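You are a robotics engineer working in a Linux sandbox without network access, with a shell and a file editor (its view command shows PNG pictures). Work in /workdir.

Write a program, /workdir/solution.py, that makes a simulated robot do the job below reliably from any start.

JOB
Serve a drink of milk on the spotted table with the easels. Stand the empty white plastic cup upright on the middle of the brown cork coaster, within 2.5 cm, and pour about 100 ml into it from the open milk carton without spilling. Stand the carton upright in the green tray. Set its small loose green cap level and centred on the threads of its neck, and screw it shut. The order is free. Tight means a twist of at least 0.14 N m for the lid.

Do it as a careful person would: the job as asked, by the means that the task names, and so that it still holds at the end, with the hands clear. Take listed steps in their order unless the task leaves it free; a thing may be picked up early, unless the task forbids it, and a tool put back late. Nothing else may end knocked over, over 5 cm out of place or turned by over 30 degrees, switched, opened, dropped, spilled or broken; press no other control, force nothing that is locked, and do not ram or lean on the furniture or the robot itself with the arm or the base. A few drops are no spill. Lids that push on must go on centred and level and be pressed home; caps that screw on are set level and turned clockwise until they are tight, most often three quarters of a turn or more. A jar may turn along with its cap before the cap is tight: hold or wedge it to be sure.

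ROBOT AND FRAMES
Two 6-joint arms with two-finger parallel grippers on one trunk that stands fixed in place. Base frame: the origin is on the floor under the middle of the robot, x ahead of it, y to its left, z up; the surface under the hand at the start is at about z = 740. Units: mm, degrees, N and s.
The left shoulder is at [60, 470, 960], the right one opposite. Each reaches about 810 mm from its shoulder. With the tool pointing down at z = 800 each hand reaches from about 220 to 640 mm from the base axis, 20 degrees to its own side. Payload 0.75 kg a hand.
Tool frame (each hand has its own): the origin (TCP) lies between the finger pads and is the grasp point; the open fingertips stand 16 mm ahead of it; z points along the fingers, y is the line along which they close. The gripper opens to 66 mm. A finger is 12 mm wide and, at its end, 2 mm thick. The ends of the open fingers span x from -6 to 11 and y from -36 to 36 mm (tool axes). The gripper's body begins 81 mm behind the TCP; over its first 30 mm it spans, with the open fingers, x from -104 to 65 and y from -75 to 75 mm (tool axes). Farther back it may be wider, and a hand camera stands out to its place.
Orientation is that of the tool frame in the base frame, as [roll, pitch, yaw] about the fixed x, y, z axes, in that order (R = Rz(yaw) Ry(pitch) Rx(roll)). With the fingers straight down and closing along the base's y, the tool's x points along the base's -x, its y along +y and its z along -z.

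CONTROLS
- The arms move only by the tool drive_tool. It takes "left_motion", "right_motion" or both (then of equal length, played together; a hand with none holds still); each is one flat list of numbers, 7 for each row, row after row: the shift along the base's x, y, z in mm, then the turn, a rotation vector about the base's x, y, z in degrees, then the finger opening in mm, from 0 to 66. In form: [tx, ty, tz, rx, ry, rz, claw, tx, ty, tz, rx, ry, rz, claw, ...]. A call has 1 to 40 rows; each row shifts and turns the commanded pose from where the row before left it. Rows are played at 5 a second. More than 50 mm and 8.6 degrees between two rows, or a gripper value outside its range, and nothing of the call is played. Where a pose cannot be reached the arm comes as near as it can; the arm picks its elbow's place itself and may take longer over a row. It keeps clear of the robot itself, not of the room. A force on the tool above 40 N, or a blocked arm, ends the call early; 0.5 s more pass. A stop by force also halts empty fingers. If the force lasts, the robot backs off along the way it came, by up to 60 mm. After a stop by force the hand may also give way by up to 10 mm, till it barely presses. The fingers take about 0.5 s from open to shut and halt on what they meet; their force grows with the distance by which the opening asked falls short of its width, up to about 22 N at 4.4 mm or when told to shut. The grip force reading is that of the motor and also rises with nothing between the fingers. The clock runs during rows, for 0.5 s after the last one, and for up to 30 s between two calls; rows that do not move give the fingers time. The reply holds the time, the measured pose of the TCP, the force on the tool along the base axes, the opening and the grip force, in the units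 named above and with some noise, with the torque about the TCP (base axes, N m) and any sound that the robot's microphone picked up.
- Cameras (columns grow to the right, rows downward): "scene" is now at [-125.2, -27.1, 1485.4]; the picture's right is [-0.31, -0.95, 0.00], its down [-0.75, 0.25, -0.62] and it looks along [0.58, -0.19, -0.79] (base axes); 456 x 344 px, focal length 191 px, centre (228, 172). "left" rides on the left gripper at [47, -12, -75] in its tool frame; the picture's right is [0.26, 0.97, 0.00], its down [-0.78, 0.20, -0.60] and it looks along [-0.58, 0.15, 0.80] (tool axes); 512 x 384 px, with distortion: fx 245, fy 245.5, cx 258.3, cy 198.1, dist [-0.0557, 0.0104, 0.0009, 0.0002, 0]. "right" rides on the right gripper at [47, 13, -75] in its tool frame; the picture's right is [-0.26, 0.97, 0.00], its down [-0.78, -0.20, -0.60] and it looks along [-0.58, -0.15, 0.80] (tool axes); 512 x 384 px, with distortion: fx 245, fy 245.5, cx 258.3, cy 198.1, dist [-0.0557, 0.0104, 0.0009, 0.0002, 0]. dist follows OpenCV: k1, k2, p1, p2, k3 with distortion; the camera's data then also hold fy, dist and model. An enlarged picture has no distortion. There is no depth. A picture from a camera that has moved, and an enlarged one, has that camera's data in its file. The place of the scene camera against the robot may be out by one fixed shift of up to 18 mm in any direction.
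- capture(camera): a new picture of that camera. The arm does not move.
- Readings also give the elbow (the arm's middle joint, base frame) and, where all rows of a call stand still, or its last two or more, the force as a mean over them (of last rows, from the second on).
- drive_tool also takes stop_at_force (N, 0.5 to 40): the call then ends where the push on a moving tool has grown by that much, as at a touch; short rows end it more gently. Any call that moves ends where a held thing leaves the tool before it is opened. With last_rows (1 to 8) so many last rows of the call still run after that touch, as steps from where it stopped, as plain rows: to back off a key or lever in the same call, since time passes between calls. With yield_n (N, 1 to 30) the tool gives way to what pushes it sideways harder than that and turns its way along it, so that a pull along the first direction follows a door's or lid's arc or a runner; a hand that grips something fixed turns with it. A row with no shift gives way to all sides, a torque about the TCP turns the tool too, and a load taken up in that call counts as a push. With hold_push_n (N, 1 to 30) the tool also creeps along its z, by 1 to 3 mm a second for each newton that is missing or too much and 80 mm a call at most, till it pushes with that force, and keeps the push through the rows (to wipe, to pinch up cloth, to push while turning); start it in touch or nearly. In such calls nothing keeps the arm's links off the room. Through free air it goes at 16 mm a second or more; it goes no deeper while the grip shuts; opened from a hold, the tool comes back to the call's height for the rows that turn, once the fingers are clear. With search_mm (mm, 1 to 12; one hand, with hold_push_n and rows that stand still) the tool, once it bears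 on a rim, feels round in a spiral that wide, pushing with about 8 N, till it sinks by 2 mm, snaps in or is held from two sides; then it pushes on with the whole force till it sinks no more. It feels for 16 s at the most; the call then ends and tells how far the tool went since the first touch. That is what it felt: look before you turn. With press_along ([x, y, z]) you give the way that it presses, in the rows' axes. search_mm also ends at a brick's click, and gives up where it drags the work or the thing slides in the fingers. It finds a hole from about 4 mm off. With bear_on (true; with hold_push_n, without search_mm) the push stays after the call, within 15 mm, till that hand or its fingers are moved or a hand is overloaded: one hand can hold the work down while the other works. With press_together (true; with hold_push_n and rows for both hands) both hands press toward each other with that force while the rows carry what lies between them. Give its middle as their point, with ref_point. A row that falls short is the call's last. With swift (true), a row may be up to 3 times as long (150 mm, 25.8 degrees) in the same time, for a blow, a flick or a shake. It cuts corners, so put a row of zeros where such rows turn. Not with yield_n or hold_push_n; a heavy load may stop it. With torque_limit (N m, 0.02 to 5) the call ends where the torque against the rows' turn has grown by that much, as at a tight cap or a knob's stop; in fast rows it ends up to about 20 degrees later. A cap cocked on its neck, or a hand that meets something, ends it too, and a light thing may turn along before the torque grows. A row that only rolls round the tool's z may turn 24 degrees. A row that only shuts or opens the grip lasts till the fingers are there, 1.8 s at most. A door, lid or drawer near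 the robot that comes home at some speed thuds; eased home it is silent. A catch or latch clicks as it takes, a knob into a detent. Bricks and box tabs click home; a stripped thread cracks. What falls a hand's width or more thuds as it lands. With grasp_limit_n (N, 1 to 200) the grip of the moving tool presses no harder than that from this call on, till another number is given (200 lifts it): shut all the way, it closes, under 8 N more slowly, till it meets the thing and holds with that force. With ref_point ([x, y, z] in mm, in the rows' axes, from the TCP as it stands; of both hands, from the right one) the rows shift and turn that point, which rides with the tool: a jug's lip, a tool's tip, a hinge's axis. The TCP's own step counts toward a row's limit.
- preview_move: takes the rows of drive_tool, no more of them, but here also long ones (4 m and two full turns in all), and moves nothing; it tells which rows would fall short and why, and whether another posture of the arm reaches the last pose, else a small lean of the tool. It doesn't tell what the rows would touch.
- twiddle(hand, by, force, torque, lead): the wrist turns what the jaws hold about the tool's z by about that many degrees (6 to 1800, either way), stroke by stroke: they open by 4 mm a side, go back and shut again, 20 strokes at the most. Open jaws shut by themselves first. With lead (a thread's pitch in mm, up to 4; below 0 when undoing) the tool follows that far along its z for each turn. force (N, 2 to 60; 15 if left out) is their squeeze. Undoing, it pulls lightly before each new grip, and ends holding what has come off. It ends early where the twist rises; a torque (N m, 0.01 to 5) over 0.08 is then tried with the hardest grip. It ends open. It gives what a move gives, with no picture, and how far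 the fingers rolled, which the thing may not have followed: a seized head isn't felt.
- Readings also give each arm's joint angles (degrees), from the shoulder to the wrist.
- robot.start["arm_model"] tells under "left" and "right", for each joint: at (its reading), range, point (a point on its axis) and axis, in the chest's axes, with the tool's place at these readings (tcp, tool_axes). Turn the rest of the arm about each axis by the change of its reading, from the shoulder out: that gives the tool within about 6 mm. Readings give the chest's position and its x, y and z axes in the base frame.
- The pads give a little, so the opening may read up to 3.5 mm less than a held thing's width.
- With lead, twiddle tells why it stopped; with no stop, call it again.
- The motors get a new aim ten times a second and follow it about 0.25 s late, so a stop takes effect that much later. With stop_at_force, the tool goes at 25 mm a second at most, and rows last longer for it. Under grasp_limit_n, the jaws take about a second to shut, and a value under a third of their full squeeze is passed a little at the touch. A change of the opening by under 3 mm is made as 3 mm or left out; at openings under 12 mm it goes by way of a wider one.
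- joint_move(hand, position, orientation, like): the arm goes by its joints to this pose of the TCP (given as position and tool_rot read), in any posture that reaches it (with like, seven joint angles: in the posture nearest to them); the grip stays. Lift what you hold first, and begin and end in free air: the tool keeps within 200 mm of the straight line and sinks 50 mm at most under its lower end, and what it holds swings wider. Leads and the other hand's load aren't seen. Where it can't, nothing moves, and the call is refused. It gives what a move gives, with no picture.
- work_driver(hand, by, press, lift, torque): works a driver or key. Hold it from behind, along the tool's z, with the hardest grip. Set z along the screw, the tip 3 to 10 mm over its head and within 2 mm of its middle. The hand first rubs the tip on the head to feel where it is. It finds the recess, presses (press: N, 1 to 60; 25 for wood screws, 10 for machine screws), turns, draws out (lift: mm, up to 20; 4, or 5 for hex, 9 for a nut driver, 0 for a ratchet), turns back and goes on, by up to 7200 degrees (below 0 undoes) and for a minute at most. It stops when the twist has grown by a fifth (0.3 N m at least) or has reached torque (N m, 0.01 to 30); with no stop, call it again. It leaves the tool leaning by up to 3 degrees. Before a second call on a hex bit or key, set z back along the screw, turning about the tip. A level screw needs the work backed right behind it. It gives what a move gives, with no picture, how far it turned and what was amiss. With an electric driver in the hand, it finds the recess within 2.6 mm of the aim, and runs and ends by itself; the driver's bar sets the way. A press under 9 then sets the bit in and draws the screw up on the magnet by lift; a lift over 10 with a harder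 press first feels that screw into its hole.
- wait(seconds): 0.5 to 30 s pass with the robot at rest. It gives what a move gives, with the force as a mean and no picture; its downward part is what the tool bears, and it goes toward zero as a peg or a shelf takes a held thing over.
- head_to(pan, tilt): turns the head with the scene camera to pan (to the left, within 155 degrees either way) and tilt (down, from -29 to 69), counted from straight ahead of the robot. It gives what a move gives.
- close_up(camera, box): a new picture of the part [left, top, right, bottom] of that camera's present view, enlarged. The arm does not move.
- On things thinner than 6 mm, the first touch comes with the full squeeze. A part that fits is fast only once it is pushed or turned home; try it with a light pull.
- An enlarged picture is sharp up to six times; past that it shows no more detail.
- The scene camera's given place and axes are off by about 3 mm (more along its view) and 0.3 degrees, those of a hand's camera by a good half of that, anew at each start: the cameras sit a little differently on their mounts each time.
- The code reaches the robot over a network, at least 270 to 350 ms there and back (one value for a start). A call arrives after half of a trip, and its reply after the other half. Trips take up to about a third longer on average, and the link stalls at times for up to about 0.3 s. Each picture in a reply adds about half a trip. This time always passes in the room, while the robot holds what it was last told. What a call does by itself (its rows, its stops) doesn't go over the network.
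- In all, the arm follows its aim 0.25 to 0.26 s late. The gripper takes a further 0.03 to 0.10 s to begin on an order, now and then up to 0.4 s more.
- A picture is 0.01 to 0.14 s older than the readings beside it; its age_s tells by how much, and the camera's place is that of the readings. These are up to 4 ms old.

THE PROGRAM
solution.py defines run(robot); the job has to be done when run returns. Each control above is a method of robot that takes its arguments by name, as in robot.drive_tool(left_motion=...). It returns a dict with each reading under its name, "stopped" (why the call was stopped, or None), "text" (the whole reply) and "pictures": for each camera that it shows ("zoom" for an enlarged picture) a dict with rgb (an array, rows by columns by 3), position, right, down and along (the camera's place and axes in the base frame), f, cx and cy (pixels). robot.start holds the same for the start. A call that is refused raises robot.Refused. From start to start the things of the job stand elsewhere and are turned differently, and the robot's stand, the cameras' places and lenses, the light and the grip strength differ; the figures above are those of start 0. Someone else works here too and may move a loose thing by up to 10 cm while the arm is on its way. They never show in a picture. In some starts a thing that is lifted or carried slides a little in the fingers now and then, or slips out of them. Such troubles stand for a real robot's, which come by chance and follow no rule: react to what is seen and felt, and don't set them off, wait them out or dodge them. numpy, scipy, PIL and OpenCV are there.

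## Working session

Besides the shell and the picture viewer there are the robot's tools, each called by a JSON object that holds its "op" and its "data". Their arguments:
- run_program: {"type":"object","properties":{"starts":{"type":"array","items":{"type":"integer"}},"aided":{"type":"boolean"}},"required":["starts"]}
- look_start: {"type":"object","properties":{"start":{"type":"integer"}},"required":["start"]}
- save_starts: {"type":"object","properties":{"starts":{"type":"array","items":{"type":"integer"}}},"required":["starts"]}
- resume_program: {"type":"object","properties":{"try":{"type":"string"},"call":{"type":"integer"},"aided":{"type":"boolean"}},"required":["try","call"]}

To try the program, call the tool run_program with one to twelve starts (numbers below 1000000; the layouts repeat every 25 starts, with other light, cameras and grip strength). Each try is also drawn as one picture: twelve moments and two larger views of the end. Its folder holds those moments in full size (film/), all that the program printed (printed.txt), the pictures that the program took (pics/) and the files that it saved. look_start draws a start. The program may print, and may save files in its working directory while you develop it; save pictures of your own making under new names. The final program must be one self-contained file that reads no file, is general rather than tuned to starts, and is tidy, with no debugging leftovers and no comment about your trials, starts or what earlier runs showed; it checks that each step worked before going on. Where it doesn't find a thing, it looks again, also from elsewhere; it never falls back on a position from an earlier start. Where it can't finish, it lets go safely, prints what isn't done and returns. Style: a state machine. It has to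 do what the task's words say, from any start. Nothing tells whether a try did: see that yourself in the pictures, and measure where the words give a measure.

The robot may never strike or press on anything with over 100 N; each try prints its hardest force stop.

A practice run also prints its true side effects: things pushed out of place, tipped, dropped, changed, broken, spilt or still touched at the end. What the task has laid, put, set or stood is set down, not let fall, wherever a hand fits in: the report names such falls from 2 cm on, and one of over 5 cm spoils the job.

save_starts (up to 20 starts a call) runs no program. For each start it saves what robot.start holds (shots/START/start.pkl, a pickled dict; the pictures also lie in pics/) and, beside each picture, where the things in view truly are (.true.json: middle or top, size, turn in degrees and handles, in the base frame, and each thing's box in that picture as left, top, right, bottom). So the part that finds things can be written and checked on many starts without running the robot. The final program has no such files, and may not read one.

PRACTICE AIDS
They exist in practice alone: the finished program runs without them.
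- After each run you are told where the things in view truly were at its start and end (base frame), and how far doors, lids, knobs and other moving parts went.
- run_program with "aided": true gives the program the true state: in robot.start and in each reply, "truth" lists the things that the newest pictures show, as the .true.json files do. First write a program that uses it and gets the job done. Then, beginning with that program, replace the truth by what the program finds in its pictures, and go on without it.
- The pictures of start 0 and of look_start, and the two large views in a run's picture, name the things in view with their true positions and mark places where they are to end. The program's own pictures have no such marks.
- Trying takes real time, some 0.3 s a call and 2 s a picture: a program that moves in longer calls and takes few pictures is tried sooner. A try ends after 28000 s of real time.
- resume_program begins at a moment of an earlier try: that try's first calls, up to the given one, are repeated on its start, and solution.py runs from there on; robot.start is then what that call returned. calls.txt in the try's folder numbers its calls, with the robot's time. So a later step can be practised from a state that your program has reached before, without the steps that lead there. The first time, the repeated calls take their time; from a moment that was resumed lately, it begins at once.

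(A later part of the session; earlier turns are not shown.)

```bash
cd /workdir && cat src/30_arm.py src/40_room.py
```

```text
# ---------------------------------------------------------------- arms

class Chain:
    """Kinematics of one arm: waist, shoulder, elbow, forearm roll, wrist pitch, wrist roll."""

    def __init__(self, model, chest):
        points = np.array(model["point"], float)
        self.shoulder = points[1] + chest
        self.sense = np.sign(model["axis"][0][2])
        self.upper = length(points[3] - points[1])
        self.fore = length(points[5] - points[3])
        self.hand = length(model["tcp"] - points[5])
        upper = (points[3] - points[1]) @ about_z(self.sense * model["at"][0])
        self.crook = np.degrees(np.arctan2(upper[0], upper[2])) - model["at"][1]
        self.low, self.high = np.delete(np.array(model["range"], float), 2, 0).T

    def frames(self, q):
        """Elbow, wrist and tool pose."""
        waist = about_z(self.sense * q[0])
        elbow = self.shoulder + self.upper * waist @ about_y(q[1] + self.crook)[:, 2]
        fore = waist @ about_y(q[1] + q[2])
        wrist = elbow + self.fore * fore[:, 2]
        R = fore @ about_z(self.sense * q[3]) @ about_y(q[4]) @ about_z(self.sense * q[5])
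        return elbow, wrist, Pose(wrist + self.hand * R[:, 2], R)

    def tool(self, q):
        return self.frames(q)[2]

    def postures(self, pose):
        """The elbow-up joint angles for a tool pose, with the wrist either way round."""
        wrist = pose.p - self.hand * pose.R[:, 2] - self.shoulder
        span = length(wrist)
        if not abs(self.upper - self.fore) < span < self.upper + self.fore:
            return []
        lean = np.degrees(np.arctan2(length(wrist[:2]), wrist[2]))
        upper = lean - np.degrees(np.arccos((self.upper ** 2 + span ** 2 - self.fore ** 2) / (2 * self.upper * span)))
        fore = lean + np.degrees(np.arccos((self.fore ** 2 + span ** 2 - self.upper ** 2) / (2 * self.fore * span)))
        waist = heading_of(wrist)
        M = (about_z(waist) @ about_y(fore)).T @ pose.R
        pitch = np.degrees(np.arccos(np.clip(M[2, 2], -1, 1)))
        roll, spin = heading_of(M[:, 2]), heading_of((-M[2, 0], M[2, 1]))
        arm = [self.sense * waist, upper - self.crook, fore - upper + self.crook]
        return [np.array(arm + [wrap(self.sense * (roll + flip)), sign * pitch, wrap(self.sense * (spin + flip))])
                for flip, sign in ((0, 1), (180, -1))]

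    def solve(self, pose, near):
        options = [near + wrap(q - near) for q in self.postures(pose)]
        return min(options, key=lambda q: np.abs(q - near).sum()) if options else None


class Arm:
    """One arm, moved in true table coordinates.

    `error` holds what the readings lack (six joint offsets and a shift of the base), and is
    filtered from the cloth as the hand's camera sees it. `slack` and `PLAY` describe how far
    each soft joint trails its command, so that commands can lead by as much.
    """

    PLAY = np.array([0.2, 1.05, 0.5, 0.2, 0.25, 0.2])
    MARGIN = np.array([5.0, 5.0, 30.0, 5.0, 5.0, 5.0])
    FINGER = np.array([[3, 2, 11, 5], [2, 5, 0, 9], [0, 9, -18, 15], [-12, 14, -42, 17], [12, 14, -42, 17]], float)
    BODY = np.array([[x, y, -88, 22] for x in (-10, 10) for y in (-57, -28, 0, 28, 57)]
                    + [[52, -10, -84, 15], [52, 10, -84, 15], [35, 0, -98, 16], [-48, 0, -122, 18], [-72, 0, -116, 26],
                       [-91, 0, -112, 26], [0, 0, -128, 40], [0, 0, -165, 42], [0, 0, -200, 45]], float)

    def __init__(self, robot, side):
        self.robot, self.side = robot, side
        self.chain = Chain(robot.start["arm_model"][side], np.array(robot.start["chest position"], float))
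        self.error = np.zeros(9)
        self.spread = np.diag(np.array([1.1, 0.5, 0.6, 2.2, 1.6, 2.5, 15.0, 15.0, 3.0]) ** 2)
        self.slack = self.unloaded_slack = self.lead = np.zeros(6)
        self.read(robot.start)
        self.command = self.read_pose
        view = View(robot.start["pictures"][side])
        self.mount = self.given_mount = self.read_pose.inverse() @ view.pose
        fingers, share = FINGERS.fit(Pose(), [view.placed(self.mount)], (3, 3, 3, 0, 0, 0), (5, 3, 2, 1, 1))
        if share > 0.4:
            self.mount = self.mount.shifted(-fingers.p)
        self.sighted_at = None
        self.claw = 66.0
        self.load = self.exit = None

    def read(self, reply):
        side = self.side
        self.read_pose = Pose(reply[side + "_position"],
                              Rotation.from_euler("xyz", reply[side + "_tool_rot"], degrees=True).as_matrix())
        coarse = np.delete(np.array(reply[side + "_joint angles"], float), 2)
        fine = self.chain.solve(self.read_pose, coarse)
        self.read_q = coarse if fine is None else np.clip(fine, coarse - 0.06, coarse + 0.06)
        self.opening = reply[side + "_opening"]
        self.twist = -np.dot(reply[side + "_ft_torque"], self.read_pose.R[:, 2])
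        self.time = reply["t"]

    @property
    def q(self):
        return self.read_q + self.error[:6]

    @property
    def pose(self):
        return self.tool(self.q)

    @property
    def carried(self):
        return self.pose @ self.load.hold.inverse()

    def tool(self, q):
        return self.chain.tool(q).shifted(self.error[6:])

    def sag(self, q):
        """By how much the command has to lead each joint against the arm's weight."""
        elbow, _, tool = self.chain.frames(q)
        outward = about_z(self.chain.sense * q[0])[:, 0]
        return self.slack + [0, -0.0028 * (tool.p - self.chain.shoulder) @ outward, -0.0012 * (tool.p - elbow) @ outward, 0, 0, 0]

    def balls(self, q, opening):
        """The arm as balls (x, y, z, radius): the fingers' come first."""
        elbow, wrist, tool = self.chain.frames(q)
        hand = np.r_[self.FINGER + (0, opening / 2, 0, 0), (self.FINGER + (0, opening / 2, 0, 0)) * (1, -1, 1, 1), self.BODY]
        parts = np.linspace(0, 0.85, 6)[:, None]
        links = np.r_[elbow + parts * (wrist - elbow), elbow + parts[1:4] * (self.chain.shoulder - elbow)]
        return np.c_[np.r_[tool.apply(hand[:, :3]), links] + self.error[6:], np.r_[hand[:, 3], [40.0] * len(links)]]

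    def ease(self, path):
        """How many degrees the postures stay from the joints' limits and from a straight wrist."""
        path = np.atleast_2d(path)
        return min((path - self.chain.low - self.MARGIN).min(), (self.chain.high - 5 - path).min(), abs(path[:, 4]).min() - 8)

    def postures(self, pose):
        return [q for q in self.chain.postures(pose.shifted(-self.error[6:])) if self.ease(q) > 0]

    def line(self, q, *poses, step=12.0):
        """Joint path from q along straight lines through the poses; None if the arm can't follow."""
        path = [q]
        for goal in poses:
            start = self.tool(path[-1])
            gap = start.gap(goal)
            count = int(max(length(gap[:3]) / step, length(gap[3:]) / (step / 3))) + 1
            for part in np.arange(1, count + 1) / count:
                q = self.chain.solve(start.towards(goal, part).shifted(-self.error[6:]), path[-1])
                if q is None or self.ease(q) < -3 or np.abs(q - path[-1]).max() > 1.6 * step:
                    return None
                path.append(q)
        return path

    # ---- sight

    def view(self, picture):
        """A hand picture, placed by the corrected readings."""
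        view = View(picture)
        fresh = self.chain.solve(view.pose @ self.given_mount.inverse(), self.read_q)
        if fresh is not None and np.abs(fresh - self.read_q).max() < 1.0:
            self.read_q = fresh
        return view.placed(self.pose @ self.mount)

    def sight(self, picture, cloth):
        """Corrects the readings by the cloth in a picture of the hand's camera; tells whether it could."""
        located = cloth.locate([self.view(picture)], *((6.0, 50.0) if self.sighted_at is None else (1.5, 14.0)))
        return located is not None and self.correct(*located)

    def correct(self, camera, spread):
        """Takes in the camera's true pose, unless it is far from what the readings allow."""
        known = self.spread
        if self.sighted_at is not None:
            moved = min(1.0, 0.15 + np.abs(self.read_q - self.sighted_at).max() / 25)
            known = known + np.diag((moved * np.array([0.2, 0.15, 0.15, 0.1, 0.15, 0.1, 0.8, 0.8, 0.8])) ** 2)
        before, H = self.error, np.zeros((6, 9))
        for _ in range(3):
            seen = self.pose @ self.mount
            H[:3, 6:] = np.eye(3)
            for i in range(6):
                H[:, i] = seen.gap(self.tool(self.q + 0.1 * np.eye(6)[i]) @ self.mount) / 0.1
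            weight = np.linalg.inv(H @ known @ H.T + spread + np.diag([0.03] * 3 + [0.003] * 3))
            miss = seen.gap(camera) + H @ (self.error - before)
            self.error = before + known @ H.T @ weight @ miss
        if miss @ weight @ miss > 60:
            self.error = before
            return False
        self.spread = known - known @ H.T @ weight @ H @ known
        self.sighted_at = self.read_q
        return True

    def align(self, shift):
        """Corrects the readings by a shift that a known thing shows."""
        self.error = self.error + np.r_[np.zeros(6), shift]
        self.spread[6:, 6:] += np.outer(shift, shift)

    # ---- motion

    def play_rows(self, rows, **options):
        reply = self.robot.drive_tool(**{self.side + "_motion": [float(x) for row in rows for x in row]}, **options)
        return self.take_reply(reply)

    def take_reply(self, reply):
        """After a stop, the robot's own aim is where the tool stands."""
        self.read(reply)
        if reply["stopped"]:
            self.command, self.lead = self.read_pose, np.zeros(6)
            raise Stopped(reply["stopped"])

    def drive(self, joints, sharp=6.0, free=True):
        """Plays one row for each set of true joint angles, leading each joint through its friction.

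        In free air the lead is dropped at the end, lest the joints creep on, and what they fall short by is learned.
        """
        aims, last, lead = [], self.q, self.lead
        for q in joints:
            lead = np.clip(lead + sharp * (q - last), -self.PLAY, self.PLAY)
            aims.append(q - self.error[:6] + self.sag(q) + lead)
            last = q
        aims += [aims[-1]] * 2 + [aims[-1] - lead] * free
        poses = [self.command] + [self.chain.tool(aim) for aim in aims]
        rows = []
        for a, b in zip(poses, poses[1:]):
            step = a.gap(b)
            count = int(max(length(step[:3]) / 48, length(step[3:]) / 8.4)) + 1
            rows += [[*step / count, self.claw]] * count
        for first in range(0, len(rows), 40):
            self.play_rows(rows[first:first + 40])
        self.command, self.lead = poses[-1], lead * (not free)
        if free and np.abs(last - self.q).max() > 6:
            raise Trouble("the arm has not got to where it was sent")
        if free:
            short = (last - self.q) * (np.abs(lead) > 0.9 * self.PLAY)
            self.slack = np.clip(self.slack + short - 0.5 * np.clip(short, -0.5, 0.5), -3, 3)
            self.unloaded_slack = self.unloaded_slack if self.load else self.slack

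    def jump(self, q):
        """Goes by the joints to a posture in free air."""
        aim = q - self.error[:6] + self.sag(q)
        pose = self.chain.tool(aim)
        self.take_reply(self.robot.joint_move(
            hand=self.side, position=pose.p.tolist(), like=np.insert(aim, 2, 0.0).tolist(),
            orientation=Rotation.from_matrix(pose.R).as_euler("xyz", degrees=True).tolist()))
        self.command, self.lead = pose, np.zeros(6)

    def follow(self, path, speed=1.0, free=True):
        """Follows a joint path, starting and ending gently. Speed 1 is about 150 mm/s."""
        path = np.array([self.q, *path[1:]])
        poses = [self.tool(q) for q in path]
        gaps = np.array([a.gap(b) for a, b in zip(poses, poses[1:])])
        cost = np.max([length(gaps[:, :3]) / 30, length(gaps[:, 3:]) / 6, np.abs(np.diff(path, axis=0)).max(1) / 9], 0)
        along = np.r_[0, np.cumsum(cost / speed + 1e-6)]
        legs = np.linspace(0, along[-1], int(along[-1] / 30) + 2)
        for start, end in zip(legs, legs[1:]):
            count = int(end - start + min(5, 3 * np.sqrt(end - start))) + 1
            pace = np.minimum(np.minimum(np.arange(count), np.arange(count)[::-1]) + 1, 5)
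            times = start + (end - start) * np.cumsum(pace) / pace.sum()
            self.drive(np.transpose([np.interp(times, along, joint) for joint in path.T]), free=free)

    def go(self, *poses, speed=1.0, within=None, free=True):
        """Takes the tool along straight lines through the poses."""
        path = self.line(self.q, *poses)
        if path is None:
            raise Trouble("the arm can't follow that way")
        self.follow(path, speed, free)
        if within:
            self.settle(poses[-1], within)

    def settle(self, goal, within, tries=6):
        """Nudges the joints through their friction until the tool stands at the goal."""
        for attempt in range(tries):
            gap = self.pose.gap(goal)
            q = self.chain.solve(goal.shifted(-self.error[6:]), self.q)
            if q is None or max(length(gap[:3]), length(gap[3:])) < within * (1 + 0.1 * attempt):
                return
            self.drive([np.where(np.abs(q - self.q) > (0.06, 0.06, 0.08, 0.15, 0.15, 0.4), q, self.q)], sharp=1e3)

    def relax(self):
        """Takes the command back to where the tool stands, so that it neither bears nor presses."""
        self.lead, self.slack = np.zeros(6), self.unloaded_slack
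        self.drive([self.q], free=False)

    def lower(self, distance, beyond):
        """Goes down until the hand or its load bears on something; tells whether it does."""
        start = self.pose
        for depth in distance + beyond * np.arange(1, 4):
            self.go(start.shifted(-depth * UP), speed=0.25, free=False)
            if depth - (start.p[2] - self.pose.p[2]) > 0.6 * beyond:
                return True
        return False

    def roll(self, angle):
        """Turns the tool about its own axis, and nothing else."""
        count = int(abs(angle) / 8) + 1
        step = self.command.R[:, 2] * angle / count
        self.play_rows([[0, 0, 0, *step, self.claw]] * count + [[0] * 6 + [self.claw]] * 2)
        self.command = self.command.turned(count * step)

    def grip(self, opening, force=200):
        self.claw = opening
        self.play_rows([[0] * 6 + [opening]] * 3, grasp_limit_n=force)


# ---------------------------------------------------------------- the room

AMPLE, GOOD, FAIR, LEAST = 25.0, 14.0, 9.0, 2.0


class Room:
    """What the arms must keep clear of, as boxes with rounded upright edges."""

    def __init__(self, base):
        self.boxes = {"table": (Pose((600, 0, TABLE - 200)), (900, 2000, 200), 0),
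                      "platform": (Pose(base + (-125, 0, 635)), (302, 700, 200), 0),
                      "head": (Pose(base + (-160, 0, 1480)), (130, 130, 130), 130)}

    def put(self, kind, pose):
        if kind is TRAY:
            for x, y in ((1, 0), (-1, 0), (0, 1), (0, -1)):
                self.boxes[f"tray {x} {y}"] = (pose @ Pose((98 * x, 78 * y, 12.5)), (2 if x else 100, 2 if y else 80, 12.5), 0)
        elif kind is not COASTER:
            self.boxes[kind.name] = (pose @ Pose((0, 0, kind.half[2])), kind.half, kind.half[0] * kind.round)
        if kind is CARTON:
            self.boxes["neck"] = (pose @ Pose((0, 0, CARTON_TOP)), (12, 12, NECK_TOP - CARTON_TOP), 12)

    def changed(self, kind, pose=None):
        """A copy of the room with one thing elsewhere, or gone."""
        room = copy.copy(self)
        room.boxes = {name: box for name, box in self.boxes.items() if name not in (kind.name, "neck" * (kind is CARTON))}
        if pose is not None:
            room.put(kind, pose)
        return room

    def put_easel(self, number, front, low, high):
        """A ledge with the frame behind it, a board that leans back from it, and a picture on the board."""
        middle, half = (low + high) / 2, (high - low) / 2
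        board = Pose((front + 13, middle, TABLE + 25), about_y(34))
        self.boxes[f"frame {number}"] = (Pose((front + 170, middle, TABLE + 25)), (168, half, 28), 0)
        self.boxes[f"board {number}"] = (board @ Pose((25, 0, 190)), (25, half, 190), 0)
        self.boxes[f"picture {number}"] = (board @ Pose((0, np.sign(middle) * 85, 225)), (19, half, 225), 0)

    def distances(self, balls, names):
        """How far each ball is from each of the named boxes."""
        poses, halves, rounds = zip(*(self.boxes[name] for name in names))
        rounds = np.array(rounds, float)[:, None]
        local = np.einsum("bnj,bji->bni", balls[:, :3] - np.array([pose.p for pose in poses])[:, None],
                          np.array([pose.R for pose in poses]))
        out = np.abs(local) - np.array(halves, float)[:, None]
        flat = out[..., :2] + rounds[..., None]
        out = np.stack([length(np.maximum(flat, 0)) + np.minimum(flat.max(-1), 0) - rounds, out[..., 2]], -1)
        return length(np.maximum(out, 0)) + np.minimum(out.max(-1), 0) - balls[:, 3]

    def gaps(self, arm, path, opening=66.0, load=None, near=(), other=None):
        """Least distance, at each posture of a path, to the boxes and to the `other` arm's balls.

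        The fingers and the load may come `near` the named boxes.
        """
        names = list(self.boxes)
        balls = np.array([arm.balls(q, opening) for q in path])
        exempt = np.arange(balls.shape[1]) < 2 * len(arm.FINGER)
        if load is not None:
            carried = np.array([np.c_[arm.tool(q).apply(load), np.zeros(len(load))] for q in path])
            balls, exempt = np.concatenate([balls, carried], 1), np.r_[exempt, [True] * len(load)]
        gaps = self.distances(balls.reshape(-1, 4), names).reshape(len(names), len(path), -1)
        least = np.where((np.isin(names, near)[:, None] & exempt)[:, None], np.inf, gaps).min((0, 2))
        if other is not None:
            ours = balls[:, :, None]
            least = np.minimum(least, (length(ours[..., :3] - other[:, :3]) - ours[..., 3] - other[:, 3]).min((1, 2)) - 10)
        return least

    def merit(self, arm, path, *args, **options):
        """How much room a path leaves, to things and to the arm's limits; the scale is mm."""
        if path is None:
            return -np.inf
        return min(self.gaps(arm, path, *args, **options).min(), 2 * arm.ease(path), AMPLE)

    def route(self, arm, goal, other, margin=30.0):
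        """Postures, joined by straight joint moves, that take an empty hand to the goal posture; or None.

        Two trees grow from the ends towards random postures and each other. Near the ends, less room is asked.
        """
        ends = np.array([arm.q, goal])
        room_at_ends = self.gaps(arm, ends, arm.claw, other=other) - 2
        tools = np.array([arm.tool(q).p for q in ends])

        def reach(start, end):
            """The part of a straight move that is free."""
            path = np.linspace(start, end, int(np.abs(end - start).max() / 2.5) + 2)
            away = length(np.array([arm.tool(q).p for q in path])[:, None] - tools)
            need = np.minimum(margin, (room_at_ends + 0.12 * away).min(1))
            blocked = np.r_[False, self.gaps(arm, path[1:], arm.claw, other=other) < need[1:], True]
            return path[np.argmax(blocked) - 1], not blocked[:-1].any()

        def grow(tree, target):
            branch = min(tree, key=lambda branch: length((branch[-1] - target) * (3, 3, 2, 1, 1, 0.5)))
            end, arrived = reach(branch[-1], target)
            tree.append(branch + [end])
            return arrived

        random = np.random.default_rng(0)
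        low = np.maximum(ends.min(0) - (20, 40, 40, 20, 20, 20), arm.chain.low + arm.MARGIN)
        high = np.minimum(ends.max(0) + (20, 5, 10, 20, 20, 20), arm.chain.high - 5)
        trees = [[[q]] for q in ends]
        for attempt in range(500):
            ours, theirs = trees[attempt % 2], trees[1 - attempt % 2]
            if attempt:
                grow(ours, ours[0][0] + random.uniform(0.2, 1) * (random.uniform(low, high) - ours[0][0]))
            if grow(theirs, ours[-1][-1]):
                break
        else:
            return None
        stops, route = trees[0][-1] + trees[1][-1][-2::-1], [ends[0]]
        while len(stops) > 1:
            stops = stops[next((i for i in range(len(stops) - 1, 1, -1) if reach(stops[0], stops[i])[1]), 1):]
            route.append(stops[0])
        for part, joints, i in product((1, 0.5, 0.5, 0.3), ([2], [1], [0], [3, 4, 5]), range(1, len(route) - 1)):
            tighter = route[i].copy()
            tighter[joints] += part * ((route[i - 1] + route[i + 1]) / 2 - route[i])[joints]
            if reach(route[i - 1], tighter)[1] and reach(tighter, route[i + 1])[1]:
                route[i] = tighter
        return route[1:]


def surface(kind):
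    """Points that stand for a carried thing."""
    half_x, half_y, half_z = kind.half
    if kind.round:
        return np.r_[circle(half_x, 2 * half_z, 12), circle(0.7 * half_x, 0, 8)]
    ring = np.r_[rectangle(half_x, half_y), rectangle(half_x / 3, half_y), [[half_x, 0, 0], [-half_x, 0, 0]]]
    return np.concatenate([ring + z * UP for z in np.linspace(0, 2 * half_z, 8)])
```

```bash
cd /workdir && cat src/45_milk.py src/50_plan.py
```

```text
# ---------------------------------------------------------------- the milk in the cup

def wall_radius(height):
    return 22.0 + 12.0 * height / CUP_HEIGHT


def volume_at(level):
    """Millilitres that fill the cup to a height above its foot."""
    floor = 2.0
    low, high = wall_radius(floor), wall_radius(level)
    return np.pi / 3000 * max(level - floor, 0) * (low ** 2 + low * high + high ** 2)


def far_wall(cup, eye, heights):
    """Points on the part of the inner wall that faces the eye, in rows of equal height."""
    angles = np.radians(heading_of(cup.p - eye) + np.linspace(-40, 40, 41))
    radii = wall_radius(heights)[:, None]
    return cup.p + np.stack([radii * np.cos(angles), radii * np.sin(angles), heights[:, None] + 0 * angles], -1)


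class Gauge:
    """Reads the milk's level on the cup's far wall, against a picture of the empty cup."""

    HEIGHTS = np.arange(76, 2, -0.5)

    def __init__(self, cup, view):
        self.empty = self.unroll(cup, view, ())[0]

    def unroll(self, cup, view, hiders):
        """The wall's brightness by height and angle, and where it is in sight."""
        eye = view.pose.p
        wall = far_wall(cup, eye, self.HEIGHTS)
        pixels = view.project(wall)
        at_rim = view.on_level(pixels, cup.p[2] + CUP_HEIGHT)
        colour = view.sample(pixels)
        seen = (length((at_rim - cup.p)[..., :2]) < CUP_RADIUS - 2.5) & ~hidden(view, wall, hiders) & (colour.max(-1) > 35)
        return cv2.GaussianBlur(logs(colour).mean(-1), (0, 0), 1.5), seen

    def read(self, cup, view, hiders):
        """Millilitres in the cup; 0 while no level shows."""
        light, seen = self.unroll(cup, view, hiders)
        change = light - self.empty
        rise = np.ma.masked_array(change[6:] - change[:-6], ~(seen[6:] & seen[:-6]))
        edge = np.where(rise.count(1) >= 10, np.ma.median(rise, 1).filled(0), 0)
        row = np.argmax(edge)
        return volume_at(self.HEIGHTS[row + 3]) if edge[row] > 0.07 else 0.0


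# ---------------------------------------------------------------- planning

class Grasp:
    """A way to hold a thing: the tool's pose and the way out in the thing's frame, and what the fingers do.

    On the way in, the hand's camera looks at `shape` before it goes to each of the `stops`: a part
    of the way, and how exactly to stand there.
    """

    def __init__(self, kind, tool, way, opening, force, widths, penalty, stops, shape=None):
        self.kind, self.tool, self.way = kind, tool, np.array(way, float)
        self.stops, self.shape, self.depth_doubt = stops, shape or kind, 2.0 * (kind is CARTON)
        self.opening, self.force, self.widths, self.penalty = opening, force, widths, penalty
        self.before = tool.shifted(way)

    def holds(self, opening):
        return self.widths[0] < opening < self.widths[1]


def rim_grasp(side, pitch, flipped):
    tool = Pose((0, side * 33.2, 71), turn([-side * 8.4, 0, 0]) @ aimed((0, 0, 0), 0, pitch, flipped).R)
    return Grasp(CUP, tool, -55 * tool.R[:, 2], 32, 8, (0.8, 12), 0.2 * (80 - pitch) + 2 * (not flipped), ((0.6, 2.5), (0, None)))


TOP_GRASPS = [Grasp(CARTON, aimed((0, 0, 165), 0, pitch, flipped), (0, 0, 65), 66, 200, (54, 63.5), 0.12 * abs(pitch - 75) + 1.5 * (not flipped), ((0.8, 1.3), (0, None)))
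              for pitch, flipped in product((72, 88, 55, 38), (True, False))]
SIDE_GRASPS = [Grasp(CARTON, aimed((-7, 0, 97), 0, pitch), (-62, 0, 15), 66, 200, (54, 63.5), 0.1 * pitch, ((1, 1.3), (0.65, None), (0, None)), CARTON_BODY)
               for pitch in (5, 17, 29)]
RIM_GRASPS = [rim_grasp(*choice) for choice in product((1, -1), (80, 62), (True, False))]
CAP_GRASPS = [Grasp(CAP, aimed((0, 0, 17.5), 0, 90), (0, 0, 40), 44, 15, (22, 30), 0, ((0.4, 1.2), (0, 1.2)))]

Load = namedtuple("Load", "grasp hold origin")
Pick = namedtuple("Pick", "merit arm grasp pose before at")
Carry = namedtuple("Carry", "merit poses end")
Pour = namedtuple("Pour", "merit heading side ready")

READY_TILT, FIRST_TILT, LAST_TILT = 55.0, 75.0, 110.0
CAP_HEADINGS = (15, -10, 40)
BENDS = [(0, 0.5), (70, 0.5), (-70, 0.5), (0, 0.15), (0, 0.85), (140, 0.5), (-140, 0.5)]
CARTON_SKIN = np.concatenate([np.linspace(a, b, 12) for z in (0, *range(112, 193, 8))
                              for a, b in zip(rectangle(45, 30.5, z), np.roll(rectangle(45, 30.5, z), 1, 0))])


def best_of(options, enough=GOOD):
    """The first option that is good enough, else the best that will do at all, else None."""
    best = None
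    for option in options:
        if option is not None and option[0] > (best[0] if best else LEAST):
            best = option
            if option[0] >= enough:
                break
    return best


def plan_picks(room, arms, pose, grasps):
    """All ways to take a thing where it stands, the best first. `pose` in each is turned to suit the grasp."""
    kind, picks = grasps[0].kind, []
    for arm, grasp, yaw in product(arms, grasps, range(0, 360, 20 if kind.round else 180)):
        thing = pose @ Pose(R=about_z(yaw))
        for q in arm.postures(thing @ grasp.before):
            path = arm.line(q, thing @ grasp.tool, step=24)
            merit = room.merit(arm, path, grasp.opening, near=(kind.name, "neck", "table"))
            if merit > LEAST:
                picks.append(Pick(merit, arm, grasp, thing, q, path[-1]))
    return sorted(picks, key=lambda pick: pick.grasp.penalty - pick.merit - 0.03 * pick.arm.ease(pick.at))


def plan_carry(room, arm, q, kind, hold, goal, other=None):
    """The lowest clear way for a held thing to a goal pose; `hold` is the tool's pose in the thing's frame."""
    ends, load = (arm.tool(q), goal @ hold), hold.local(surface(kind))
    across = np.cross(UP, ends[1].p - ends[0].p)
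    across /= max(length(across), 1e-9)

    def ways():
        for height in (22, 45, 72, 108, 150, 235):
            high, over = (end.shifted(max(0, TABLE + height - end.apply(load)[:, 2].min()) * UP) for end in ends)
            rise = arm.line(q, high, step=24)
            for bend, turned in BENDS if rise and arm.postures(over) else ():
                middle = Pose((high.p + over.p) / 2 + bend * across, high.towards(over, turned).R)
                way = arm.line(rise[-1], middle, over, step=24)
                merit = room.merit(arm, way, 60, load, other=other)
                fall = merit > LEAST and arm.line(way[-1], ends[1], step=24)
                if fall:
                    merit = min(merit, room.merit(arm, rise + fall, 60, near=("table",), other=other))
                    yield Carry(merit, [high, middle, over], fall[-1])

    return best_of(ways(), GOOD + 2)


def in_tray(tray, carton, margin=0.0):
    return bool(np.all(np.abs(tray.local(CARTON.corners(carton))[:, :2]) < np.array([100, 80]) - margin))


def tray_spots(tray, most_yaw=105):
    """Poses for the carton that leave room to the tray's walls."""
    for yaw, x, y in product(range(0, most_yaw + 1, 15), (0, -25, 25), (0, -25, 25, -48, 48)):
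        spot = standing(*(tray.p[:2] + (x, y)), TABLE + TRAY_FLOOR, yaw)
        if in_tray(tray, spot, 12):
            yield spot


def spout(cup, pour, tilt):
    """The tilted carton's pose: its lip over the cup, its body just clear of the rim and the table."""
    R = about_z(pour.heading) @ about_y(tilt) @ about_z(-pour.side)
    lip = LIP_RADIUS * about_z(pour.side)[:, 0] + NECK_TOP * UP
    pose = Pose(cup.p - 8 * about_z(pour.heading)[:, 0] - R @ lip, R)
    points = pose.apply(CARTON_SKIN) - cup.p
    off_rim = np.maximum(length(points[:, :2]) - CUP_RADIUS - 6, 0)
    return pose.shifted(max(np.max(CUP_HEIGHT + 11 - 1.5 * off_rim - points[:, 2]), 22 - points[:, 2].min()) * UP)


def plan_pours(room, arm, hold, cup, scene):
    """All ways to tilt the carton over the cup with the milk's level in view, the best first."""
    load, pours = hold.local(surface(CARTON)), []
    wall = far_wall(cup, scene.pose.p, np.array([35.0, 52.0])).reshape(-1, 3)
    for heading, side in product(range(40, 290, 15), range(-90, 91, 30)):
        pour = Pour(0, heading, side, None)
        for q in arm.postures(spout(cup, pour, READY_TILT) @ hold):
            poses = [spout(cup, pour, tilt) for tilt in (75, 92, LAST_TILT)]
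            if np.any([hidden(scene, wall, [CARTON.corners(pose, 4)]) for pose in poses], 0).mean() > 0.4:
                break
            path = arm.line(q, *[pose @ hold for pose in poses], step=24)
            merit = room.merit(arm, path, 60, load, near=("cup",))
            if merit > LEAST:
                blocked = np.any([hidden(scene, wall, [CARTON.corners(pose, 4)]) for pose in poses], 0)
                for balls in (arm.balls(q, 60) for q in (path[-1], path[-5])):
                    off = np.cross(balls[:, None, :3] - scene.pose.p, unit(wall - scene.pose.p))
                    blocked |= np.any(length(off) < balls[:, 3:] + 3, 0)
                pours.append(Pour(min(merit, AMPLE - 45 * blocked.mean()), heading, side, q))
    return sorted((pour for pour in pours if pour.merit > LEAST), key=lambda pour: -pour.merit - 0.07 * abs(pour.side))


def plan_way_to_pour(room, arm, q, hold, cup, pours):
    """The best of the pours that the carton can be carried to from posture q, as (merit, pour, carry), or None."""
    def ways():
        for pour in [pour for pour in pours if pour.ready[4] * q[4] > 0][:5]:
            carry = plan_carry(room, arm, q, CARTON, hold, spout(cup, pour, READY_TILT))
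            if carry and np.abs(carry.end - pour.ready).max() < 5:
                yield min(pour.merit, carry.merit), pour, carry

    return best_of(ways())


def plan_serving(room, arm, spots, cup, scene, reach=lambda spot: (AMPLE,)):
    """A side pick of the carton, at one of the spots, that leads to a pour: (merit, pick, how it gets there), or None."""
    empty = room.changed(CARTON)
    pours = {grasp: plan_pours(empty, arm, grasp.tool, cup, scene) for grasp in SIDE_GRASPS}

    def promise(pick):
        return min(pick.merit, max((pour.merit for pour in pours[pick.grasp] if pour.ready[4] * pick.at[4] > 0), default=0))

    def ways():
        picks = [pick for spot in spots for pick in plan_picks(room.changed(CARTON, spot), [arm], spot, SIDE_GRASPS) if promise(pick)]
        for pick in sorted(picks, key=lambda pick: pick.grasp.penalty - promise(pick) - 0.03 * arm.ease(pick.at)):
            move = reach(pick.pose)
            if move:
                way = plan_way_to_pour(empty, arm, pick.at, pick.grasp.tool, cup, pours[pick.grasp])
                yield way and (min(pick.merit, move[0], way[0]), pick, move)

    return best_of(islice(ways(), 15))


def plan_move(room, picks, goals, other=None):
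    """The best pick and the goal to which it carries a thing, as (merit, pick, goal), or None."""
    def ways():
        for pick in picks:
            arm, grasp, empty = pick.arm, pick.grasp, room.changed(pick.grasp.kind)
            for goal in goals(pick.pose):
                for q in arm.postures(goal @ grasp.before):
                    merit = empty.merit(arm, arm.line(q, goal @ grasp.tool, step=24), near=("table",))
                    if merit > LEAST and q[4] * pick.at[4] > 0:
                        carry = plan_carry(empty, arm, pick.at, grasp.kind, grasp.tool, goal, other)
                        yield carry and (min(pick.merit, carry.merit, merit), pick, goal)

    return best_of(islice(ways(), 8))


def plan_staging(room, arms, at, cup, scene):
    """A move of the carton into the tray, best to where the right hand can take it to pour: (merit, pick, goal), or None."""
    picks = plan_picks(room, arms, at[CARTON], TOP_GRASPS)
    spots = list(tray_spots(at[TRAY]))
    serving = plan_serving(room.changed(CUP, cup), arms[0], spots, cup, scene,
                           lambda spot: plan_move(room, picks, lambda _: (spot, spot @ Pose(R=about_z(180)))))
    if serving and serving[0] > FAIR:
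        return serving[2]
    anywhere = plan_move(room, picks, lambda _: (spot @ Pose(R=about_z(yaw)) for spot in spots for yaw in (0, 120, 180, 300)
                                                 if in_tray(at[TRAY], spot @ Pose(R=about_z(yaw)), 12)))
    return serving[2] if serving and (anywhere is None or in_tray(at[TRAY], at[CARTON])) else anywhere


def plan_stands(room, arms, at):
    """Places in the tray where the right hand can hold the carton while the left one caps it, the best first."""
    (right, left), stands = arms, []
    grasp, hold, _ = right.load
    for spot in tray_spots(at[TRAY]):
        there = room.changed(CARTON, spot)
        for q in right.postures(spot @ hold):
            merit = there.merit(right, right.line(q, (spot @ hold).shifted(spot.R @ grasp.way), step=24), near=("carton", "table"))
            capping = left.postures(aimed(spot.apply((NECK_TOP + 10) * UP), 0, 90))
            if merit > LEAST and q[4] * right.q[4] > 0 and capping:
                rolls = [np.r_[capping[0][:5], roll] for roll in range(-180, 180, 20)]
                merit = min(merit, there.gaps(left, rolls, 38, near=("carton", "neck"), other=right.balls(q, 60)).min())
                off_cap = length(CARTON.corners(spot)[:, :2] - at[CAP].p[:2]).min() - 85 if CAP in at else AMPLE
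                stands.append((min(merit, off_cap, GOOD + 6) + 0.02 * min(off_cap, 50) + 0.03 * right.ease(q), spot))
    return [spot for _, spot in sorted(stands, key=lambda stand: -stand[0])[:12]]
```

```bash
cd /workdir && cat src/60_skills.py
```

```text
# ---------------------------------------------------------------- looking and handling

class Eyes:
    """Keeps track of where the things stand."""

    SURE = {CARTON: 0.55, CUP: 0.5, TRAY: 0.35, COASTER: 0.35, CAP: 0.55}

    def __init__(self, robot):
        self.robot, self.cloth, self.at = robot, Cloth(), {}
        self.arms = self.right, self.left = Arm(robot, "right"), Arm(robot, "left")
        self.scene = self.furniture = None

    @property
    def room(self):
        room = self.furniture
        for kind, pose in self.at.items():
            room = room.changed(kind, pose)
        return room

    def zoom(self, point, radius):
        reply = self.robot.close_up(camera="scene", box=self.scene.box(np.array(point, float), radius))
        return View(reply["pictures"]["zoom"]).placed(self.scene.pose)

    def zoom_on(self, kind, pose):
        return self.zoom(pose.apply(kind.level * UP), length(kind.half[:2]))

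    def overview(self):
        return [self.zoom((430, y, TABLE), 250) for y in (260, -260)]

    def sight(self, arm):
        """A picture from a hand's camera, by which its readings are corrected as well."""
        picture = self.robot.capture(camera=arm.side)["pictures"][arm.side]
        if not arm.load or arm.load.grasp.kind is CAP:
            arm.sight(picture, self.cloth)
        return arm.view(picture)

    def hiders(self, kind):
        """The tall things that may stand in front of this one."""
        poses = {**{arm.load.grasp.kind: arm.carried for arm in self.arms if arm.load}, **self.at}
        taller = {CARTON: (), CUP: (CARTON,)}.get(kind, (CARTON, CUP))
        return [tall.corners(poses[tall], 1) for tall in taller if tall in poses]

    def level(self, kind, pose):
        """The height on which a thing stands at that place."""
        for support, top in ((TRAY, TRAY_FLOOR), (COASTER, COASTER_HEIGHT)):
            if kind not in (TRAY, COASTER) and support in self.at:
                if np.all(np.abs(self.at[support].local(pose.p)[:2]) < support.half[:2]):
                    return TABLE + top
        return TABLE

    def confirm(self, kind, guess, view=None, extra=0.0):
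        """Takes the thing's pose from a close view of the guessed place, if it shows there."""
        pose = standing(*guess.p[:2], self.level(kind, guess), guess.yaw)
        pose, share = kind.fit(pose, [view or self.zoom_on(kind, pose)], hiders=self.hiders(kind))
        if share > self.SURE[kind] + extra:
            self.at[kind] = pose
        return share > self.SURE[kind] + extra

    def find(self, kind, views=None):
        """Looks for a thing where it was, then all over the table; tells whether it was found."""
        if kind in self.at and self.confirm(kind, self.at[kind], extra=0.12):
            return True
        found = kind.search(views or self.overview(), self.hiders(kind))
        return found is not None and self.confirm(kind, found[0])

    def still_there(self, kind):
        before = self.at[kind]
        if not self.find(kind) or length(self.at[kind].p - before.p) > 7:
            raise Trouble(f"the {kind.name} is not where it was")

    def follow_load(self, arm, shape, view, doubt, least=0.0):
        """Learns how the load lies in the hand now, if that differs by more than `least`."""
        expected = arm.carried
        pose, share = shape.refit(expected, [view], doubt, 0.65)
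        if share > 0.4 and length(expected.gap(pose)) > least:
            arm.load = arm.load._replace(hold=pose.inverse() @ arm.pose)


class Hands(Eyes):
    """Moves the arms about, takes things and sets them down."""

    PARKING = {"right": (250, -560, 1080), "left": (230, 400, 1080)}
    LOOKOUTS = {"right": [(340, -230, 1060), (260, -60, 1060)], "left": [(300, 220, 1060), (330, 20, 1060)]}

    def other(self, arm):
        other = self.left if arm is self.right else self.right
        return other.balls(other.q, other.opening)

    @staticmethod
    def swing(arm, q):
        if q[4] * arm.q[4] < 0 or min(abs(q[4]), abs(arm.q[4])) < 15:
            arm.jump(q)
        else:
            arm.follow(np.linspace(arm.q, q, 20), 1.15)

    def travel(self, arm, goal, check=False):
        """Takes an empty hand to a posture; with `check`, it stops short to correct its readings."""
        route = self.room.route(arm, goal, self.other(arm))
        if route is None:
            raise Trouble("no free way for the arm")
        for q in route[:-1]:
            self.swing(arm, q)
        if check:
            pose, there = arm.tool(goal), arm.balls(goal, 0)[:, :3]
            far = [q for q in np.linspace(arm.q, goal, 60)[5:] if length(arm.balls(q, 0)[:, :3] - there).max() > 70]
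            if far:
                self.swing(arm, far[-1])
                self.sight(arm)
                goal = arm.chain.solve(pose.shifted(-arm.error[6:]), goal)
        self.swing(arm, goal)

    def hover(self, arm, point):
        """Takes an empty hand, pointing down, to a place high above the table."""
        pose = aimed(point, 0, 90)
        if length(arm.pose.gap(pose)) > 30:
            self.travel(arm, max(arm.postures(pose), key=lambda q: q[4]))

    def park(self):
        for arm in self.arms[::-1]:
            if not arm.load:
                self.hover(arm, self.PARKING[arm.side])

    def look_round(self, kind):
        """Looks for a thing with the free hands' cameras."""
        for arm in (self.arms if kind is not CAP else self.arms[::-1]):
            for point in () if arm.load else self.LOOKOUTS[arm.side]:
                self.hover(arm, point)
                view = self.sight(arm)
                found = kind.search([view], self.hiders(kind))
                if found and self.confirm(kind, found[0], view):
                    return self.park()
            self.park()
        raise Trouble(f"the {kind.name} can't be found")

    def aim(self, arm, grasp, pose):
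        """The pose of a thing as the hand's camera sees it from close by."""
        kind, view = grasp.kind, self.sight(arm)
        seen, share = grasp.shape.fit(pose, [view], (5, 5, grasp.depth_doubt, 0, 0, 2 * (not kind.round)), (9, 6, 4, 2.5, 1.5, 1.5))
        if share < 0.35:
            raise Trouble(f"the {kind.name} is not in front of the hand")
        return seen

    def take(self, pick):
        arm, grasp, pose = pick.arm, pick.grasp, pick.pose
        arm.claw = grasp.opening
        self.travel(arm, pick.before, check=True)
        arm.exit = arm.pose, grasp.opening
        for part, within in grasp.stops:
            pose = self.aim(arm, grasp, pose)
            arm.go(pose @ grasp.tool.shifted(part * grasp.way), speed=0.35, within=within)
        if length(arm.pose.p - (pose @ grasp.tool).p) > 7:
            raise Trouble(f"the fingers did not get round the {grasp.kind.name}")
        arm.grip(0, grasp.force)
        if not grasp.holds(arm.opening):
            raise Trouble(f"the {grasp.kind.name} is not between the fingers")
        arm.load, arm.exit = Load(grasp, pose.inverse() @ arm.pose, self.at.pop(grasp.kind)), None

    def carry(self, arm, carry):
        self.at.pop(arm.load.grasp.kind, None)
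        arm.go(carry.poses[0], speed=0.4, within=5)
        arm.go(*carry.poses[1:], speed=0.7)
        if not arm.load.grasp.holds(arm.opening):
            raise Trouble(f"the {arm.load.grasp.kind.name} has slipped")

    def carry_to(self, arm, goals):
        """Carries the load to above the first goal that there is a good way to; returns that goal."""
        grasp, hold, _ = arm.load
        room = self.room.changed(grasp.kind)
        ways = ((plan_carry(room, arm, arm.q, grasp.kind, hold, goal, self.other(arm)), goal) for goal in goals)
        best = best_of(carry and (carry.merit, carry, goal) for carry, goal in ways)
        if best is None:
            raise Trouble(f"no free way for the {grasp.kind.name}")
        self.carry(arm, best[1])
        return best[2]

    def set_down(self, arm, goal):
        """Lowers the load onto a place below it, until it stands there."""
        kind = arm.load.grasp.kind
        arm.go((goal @ arm.load.hold).shifted(9 * UP), speed=0.35)
        if not arm.lower(arm.carried.p[2] - goal.p[2], 5.0):
            raise Trouble(f"the {kind.name} finds nothing to stand on")
        arm.relax()
        self.at[kind] = standing(*arm.carried.p[:2], goal.p[2], arm.carried.yaw)

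    def release(self, arm):
        """Opens the hand and backs it out the way it came."""
        if arm.load:
            grasp = arm.load.grasp
            arm.load, arm.exit = None, (arm.pose @ grasp.tool.inverse() @ grasp.before, grasp.opening)
        if arm.exit:
            (pose, opening), arm.exit = arm.exit, None
            arm.grip(opening)
            arm.go(pose, speed=0.4)
```

```bash
cd /workdir && cat src/70_job.py
```

```text
# ---------------------------------------------------------------- the job

class Job(Hands):
    """The state machine. Each state is a method that returns the next one; `choose` goes by what is seen."""

    DRINK, ENOUGH, TIGHT = 100.0, 92.0, 0.24

    def __init__(self, robot):
        super().__init__(robot)
        self.gauge, self.milk, self.served, self.shut = None, 0.0, False, False
        self.goal, self.stagings = None, 0

    def work(self):
        state, troubles = self.begin, Counter()
        for _ in range(150):
            try:
                state = state()
            except (Trouble, self.robot.Refused) as trouble:
                print(f"{state.__name__}: {trouble}")
                troubles[state] += 1
                state = self.recover if troubles[state] < 5 else None
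            if state is None:
                break
        self.wind_up()

    def off_centre(self):
        return length((self.at[CUP].p - self.at[COASTER].p)[:2])

    def holding(self, grasps):
        return next((arm for arm in self.arms if arm.load and arm.load.grasp in grasps), None)

    # ---- finding out what is to do

    def begin(self):
        """Ties cameras and arms to the cloth, clears the view, and maps the furniture."""
        pictures = self.robot.start["pictures"]
        if self.scene is None and self.cloth.locate([View(pictures["scene"])], 1.0, 14):
            for arm in self.arms:
                arm.sight(pictures[arm.side], self.cloth)
        for arm in self.arms:
            arm.jump(arm.chain.solve(aimed(self.PARKING[arm.side], 0, 90), arm.q))
        self.robot.head_to(pan=0, tilt=50)
        self.scene = View(self.robot.capture(camera="scene")["pictures"]["scene"])
        views = self.overview()
        located = self.cloth.locate(views, 1.0, 17)
        if located is None:
            raise Trouble("the spotted table is not in view")
        self.scene = self.scene.placed(located[0])
        views = [view.placed(located[0]) for view in views]
        for arm in self.arms:
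            if arm.sighted_at is None:
                self.sight(arm)
        for kind in KINDS:
            self.find(kind, views)
        self.furniture = Room(self.right.error[6:] * (1, 1, 0))
        for number, easel in enumerate(find_easels(views, self.hiders(CUP))):
            self.furniture.put_easel(number, *easel)
        for kind in KINDS:
            if kind not in self.at:
                self.look_round(kind)
        return self.choose

    def survey(self):
        """Finds all things anew that no hand holds."""
        self.park()
        held = [arm.load.grasp.kind for arm in self.arms if arm.load]
        for kind in KINDS:
            if kind is CAP and self.shut:
                self.at.pop(CAP, None)
            elif kind not in held and not self.find(kind):
                self.at.pop(kind, None)
                self.look_round(kind)
        return self.choose

    def choose(self):
        cup_placed = CUP in self.at and self.off_centre() < (22 if self.milk else 14)
        carton_placed = CARTON in self.at and in_tray(self.at[TRAY], self.at[CARTON], 2)
        if self.holding(TOP_GRASPS):
            return self.set_carton
        if self.holding(RIM_GRASPS):
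            return self.set_cup
        if self.holding(SIDE_GRASPS):
            if cup_placed and not self.served:
                return self.pour
            if not carton_placed:
                return self.stand_carton
            if self.shut or not self.served:
                return self.let_go
            return self.seat_cap if self.holding(CAP_GRASPS) else self.take_cap
        if not carton_placed:
            return self.take_carton_by_top
        if not cup_placed:
            return self.take_cup
        return self.take_carton if not self.shut else None

    def recover(self):
        """Frees the hands that hold nothing any more."""
        for arm in self.arms:
            arm.read(self.robot.wait(seconds=0.5))
            if not arm.load or not arm.load.grasp.holds(arm.opening):
                self.release(arm)
        return self.survey if self.furniture else self.begin

    # ---- the carton goes into the tray first: that clears the way, and turns it for the pouring hand

    def take_carton_by_top(self):
        cup = self.at[COASTER].shifted(COASTER_HEIGHT * UP)
        move = plan_staging(self.room, self.arms, self.at, cup, self.scene)
        if move is None:
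            raise Trouble("no way to move the carton")
        self.goal = self.at[TRAY].inverse() @ move[2]
        self.take(move[1])
        self.stagings += 1
        return self.set_carton

    def set_carton(self):
        arm, tray = self.holding(TOP_GRASPS), self.at[TRAY]
        goal = self.carry_to(arm, [tray @ self.goal, *islice(tray_spots(tray, 360), 0, None, 7)])
        self.still_there(TRAY)
        self.set_down(arm, goal)
        self.release(arm)
        return self.survey

    # ---- the cup

    def cup_goals(self, cup):
        return [standing(*self.at[COASTER].p[:2], TABLE + COASTER_HEIGHT, cup.yaw + swivel) for swivel in (0, -40, 40)]

    def take_cup(self):
        move = plan_move(self.room, plan_picks(self.room, self.arms, self.at[CUP], RIM_GRASPS), self.cup_goals)
        if move is None:
            raise Trouble("no way to move the cup")
        self.take(move[1])
        return self.set_cup

    def set_cup(self):
        arm = self.holding(RIM_GRASPS)
        goal = self.carry_to(arm, self.cup_goals(arm.carried))
        self.set_down(arm, goal)
        self.release(arm)
        return self.survey

    # ---- the milk

    def take_carton(self):
        """Takes the carton by its sides: to pour from it, or to hold it while it is capped."""
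        room, carton = self.room, self.at[CARTON]
        if self.served:
            plan = best_of((pick.merit, pick) for pick in plan_picks(room, [self.right], carton, SIDE_GRASPS))
        else:
            plan = plan_serving(room, self.right, [carton], self.at[CUP], self.scene)
        if plan is None or plan[0] < FAIR - 3 * self.stagings:
            return self.take_carton_by_top
        self.take(plan[1])
        return self.choose

    def pour(self):
        arm, room = self.right, self.room.changed(CARTON)
        cup, hold = self.at[CUP], arm.load.hold
        way = plan_way_to_pour(room, arm, arm.q, hold, cup, plan_pours(room, arm, hold, cup, self.scene))
        if way is None:
            raise Trouble("no way to pour")
        _, pour, carry = way
        self.gauge = self.gauge or Gauge(cup, self.zoom_on(CUP, cup))
        self.carry(arm, carry)
        self.tilt_to(pour, READY_TILT)
        self.still_there(CUP)
        try:
            self.fill(pour)
        finally:
            if arm.load.grasp.holds(arm.opening):
                arm.go(*[spout(cup, pour, tilt) @ arm.load.hold for tilt in (70, READY_TILT)], speed=0.6)
        return self.choose

    def tilt_to(self, pour, tilt, speed=0.4):
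        """Tilts the carton over the cup and looks: how it lies in the hand, and how much milk there is."""
        arm, cup = self.right, self.at[CUP]
        arm.go(spout(cup, pour, tilt) @ arm.load.hold, speed=speed)
        view = self.zoom(cup.p + 90 * UP, 60)
        self.follow_load(arm, CARTON, view, (4, 4, 4, 2, 2, 2), least=2.0)
        return self.gauge.read(cup, view, [CARTON.corners(arm.carried, 3)])

    def fill(self, pour):
        """Tilts on by small steps, holds the flow to a trickle, and stops ahead of the mark."""
        tilt, flow = FIRST_TILT, 0.0
        self.tilt_to(pour, 65)
        while not self.served:
            since = self.right.time
            milk = self.tilt_to(pour, tilt)
            span = self.right.time - since
            milk = milk if milk > self.milk - 10 else self.milk + flow * span
            flow, self.milk = max(milk - self.milk, 0) / span, milk
            dry = tilt >= LAST_TILT and flow < 0.5
            if milk + 1.4 * flow > self.DRINK + 1 or dry:
                self.tilt_to(pour, tilt - 14, speed=1.0)
                self.robot.wait(seconds=3)
                self.milk, flow = self.tilt_to(pour, tilt - 14) or milk, 0.0
                self.served = self.milk > self.ENOUGH or dry
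            else:
                wanted = np.clip((self.DRINK - milk) / 8, 2.5, 6)
                tilt = min(tilt + np.clip(0.3 * (wanted - flow), -1.5, 1.2), LAST_TILT)

    def stand_carton(self):
        arm = self.right
        self.find(TRAY)
        goal = self.carry_to(arm, plan_stands(self.room.changed(CARTON), self.arms, self.at))
        self.follow_load(arm, CARTON, self.zoom_on(CARTON, arm.carried), (4, 4, 4, 2, 2, 2))
        self.still_there(TRAY)
        self.set_down(arm, goal)
        if not self.confirm(CARTON, self.at[CARTON]):
            raise Trouble("the carton does not stand as it should")
        return self.choose

    # ---- the cap

    def over_neck(self, _=None):
        neck = self.at[CARTON].apply(NECK_TOP * UP)
        return [standing(*neck[:2], neck[2] + 28, heading) for heading in CAP_HEADINGS]

    def take_cap(self):
        if not self.find(CAP):
            raise Trouble("the cap is not to be seen")
        picks = plan_picks(self.room, [self.left], self.at[CAP], CAP_GRASPS)
        move = plan_move(self.room, picks, self.over_neck, self.other(self.left))
        if move is None:
            return self.stand_carton
        self.take(move[1])
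        return self.seat_cap

    def measure_cap(self):
        """Sees cap and neck from two sides; returns the shift that would lay the cap's rim on the neck's."""
        arm = self.left
        views = [self.sight(arm), self.zoom_on(CARTON, self.at[CARTON].shifted(20 * UP))]
        cap, share = CAP.refit(arm.carried, views, (4, 4, 4, 0.5, 0.5, 0), 0.55)
        carton, carton_share = CARTON.fit(self.at[CARTON], views, (4, 4, 4, 1, 1, 2), hiders=[CAP.corners(cap)])
        if share < 0.3 or carton_share < 0.3:
            raise Trouble("cap and neck are not both to be seen")
        arm.load, self.at[CARTON] = arm.load._replace(hold=cap.inverse() @ arm.pose), carton
        return carton.apply(NECK_TOP * UP) - cap.p

    def seat_cap(self):
        arm = self.left
        self.carry_to(arm, self.over_neck())
        level = aimed((0, 0, 0), arm.carried.yaw, 90).R
        for _ in range(4):
            for height in (12, 4):
                arm.go(Pose(self.measure_cap() + arm.pose.p + height * UP, level), speed=0.3, within=0.8)
            arm.lower(9, 3.0)
            miss = self.measure_cap()
            if miss[2] > 2.5 and length(miss[:2]) < 3:
                return self.screw_cap
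            arm.go(arm.pose.shifted(14 * UP), speed=0.3)
        raise Trouble("the cap does not go onto the threads")

    def screw_cap(self):
        """Turns the cap, with a new grip where the wrist's travel ends, until its twist says tight."""
        arm, turned = self.left, 0.0
        while arm.twist < self.TIGHT:
            if turned > 1100 or not arm.load.grasp.holds(arm.opening):
                raise Trouble("the cap does not get tight")
            travel = arm.read_q[5] - arm.chain.low[5] - 12
            if travel < 10:
                arm.relax()
                arm.grip(arm.load.grasp.opening - 6)
                arm.roll(-200)
                arm.grip(0, arm.load.grasp.force)
            else:
                step = min(travel, 45 if turned < 180 and arm.twist < 0.07 else 12)
                arm.roll(step)
                turned += step
        self.shut = True
        return self.let_go

    # ---- the end

    def let_go(self):
        for arm in self.arms[::-1]:
            if arm.load:
                arm.relax()
                self.release(arm)
        return self.survey

    def wind_up(self):
        """Puts down what is still held, and tells what is not done."""
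        for arm in self.arms[::-1]:
            try:
                if arm.load and arm.load.grasp.holds(arm.opening) and arm.load.grasp.kind not in self.at:
                    self.set_down(arm, self.carry_to(arm, [arm.load.origin]))
                self.release(arm)
            except (Trouble, self.robot.Refused) as trouble:
                print(f"the {arm.side} hand could not be freed: {trouble}")
        known = self.at.keys()
        done = {"the cup is not on the coaster": {CUP, COASTER} <= known and self.off_centre() < 25,
                f"the cup holds only {self.milk:.0f} ml": self.milk > self.ENOUGH,
                "the carton is not in the tray": {CARTON, TRAY} <= known and in_tray(self.at[TRAY], self.at[CARTON]),
                "the cap is not screwed on": self.shut}
        missing = [words for words, true in done.items() if not true]
        print("Not done: " + "; ".join(missing) if missing else f"Done: {self.milk:.0f} ml served, carton shut and in the tray.")


def run(robot):
    Job(robot).work()
```

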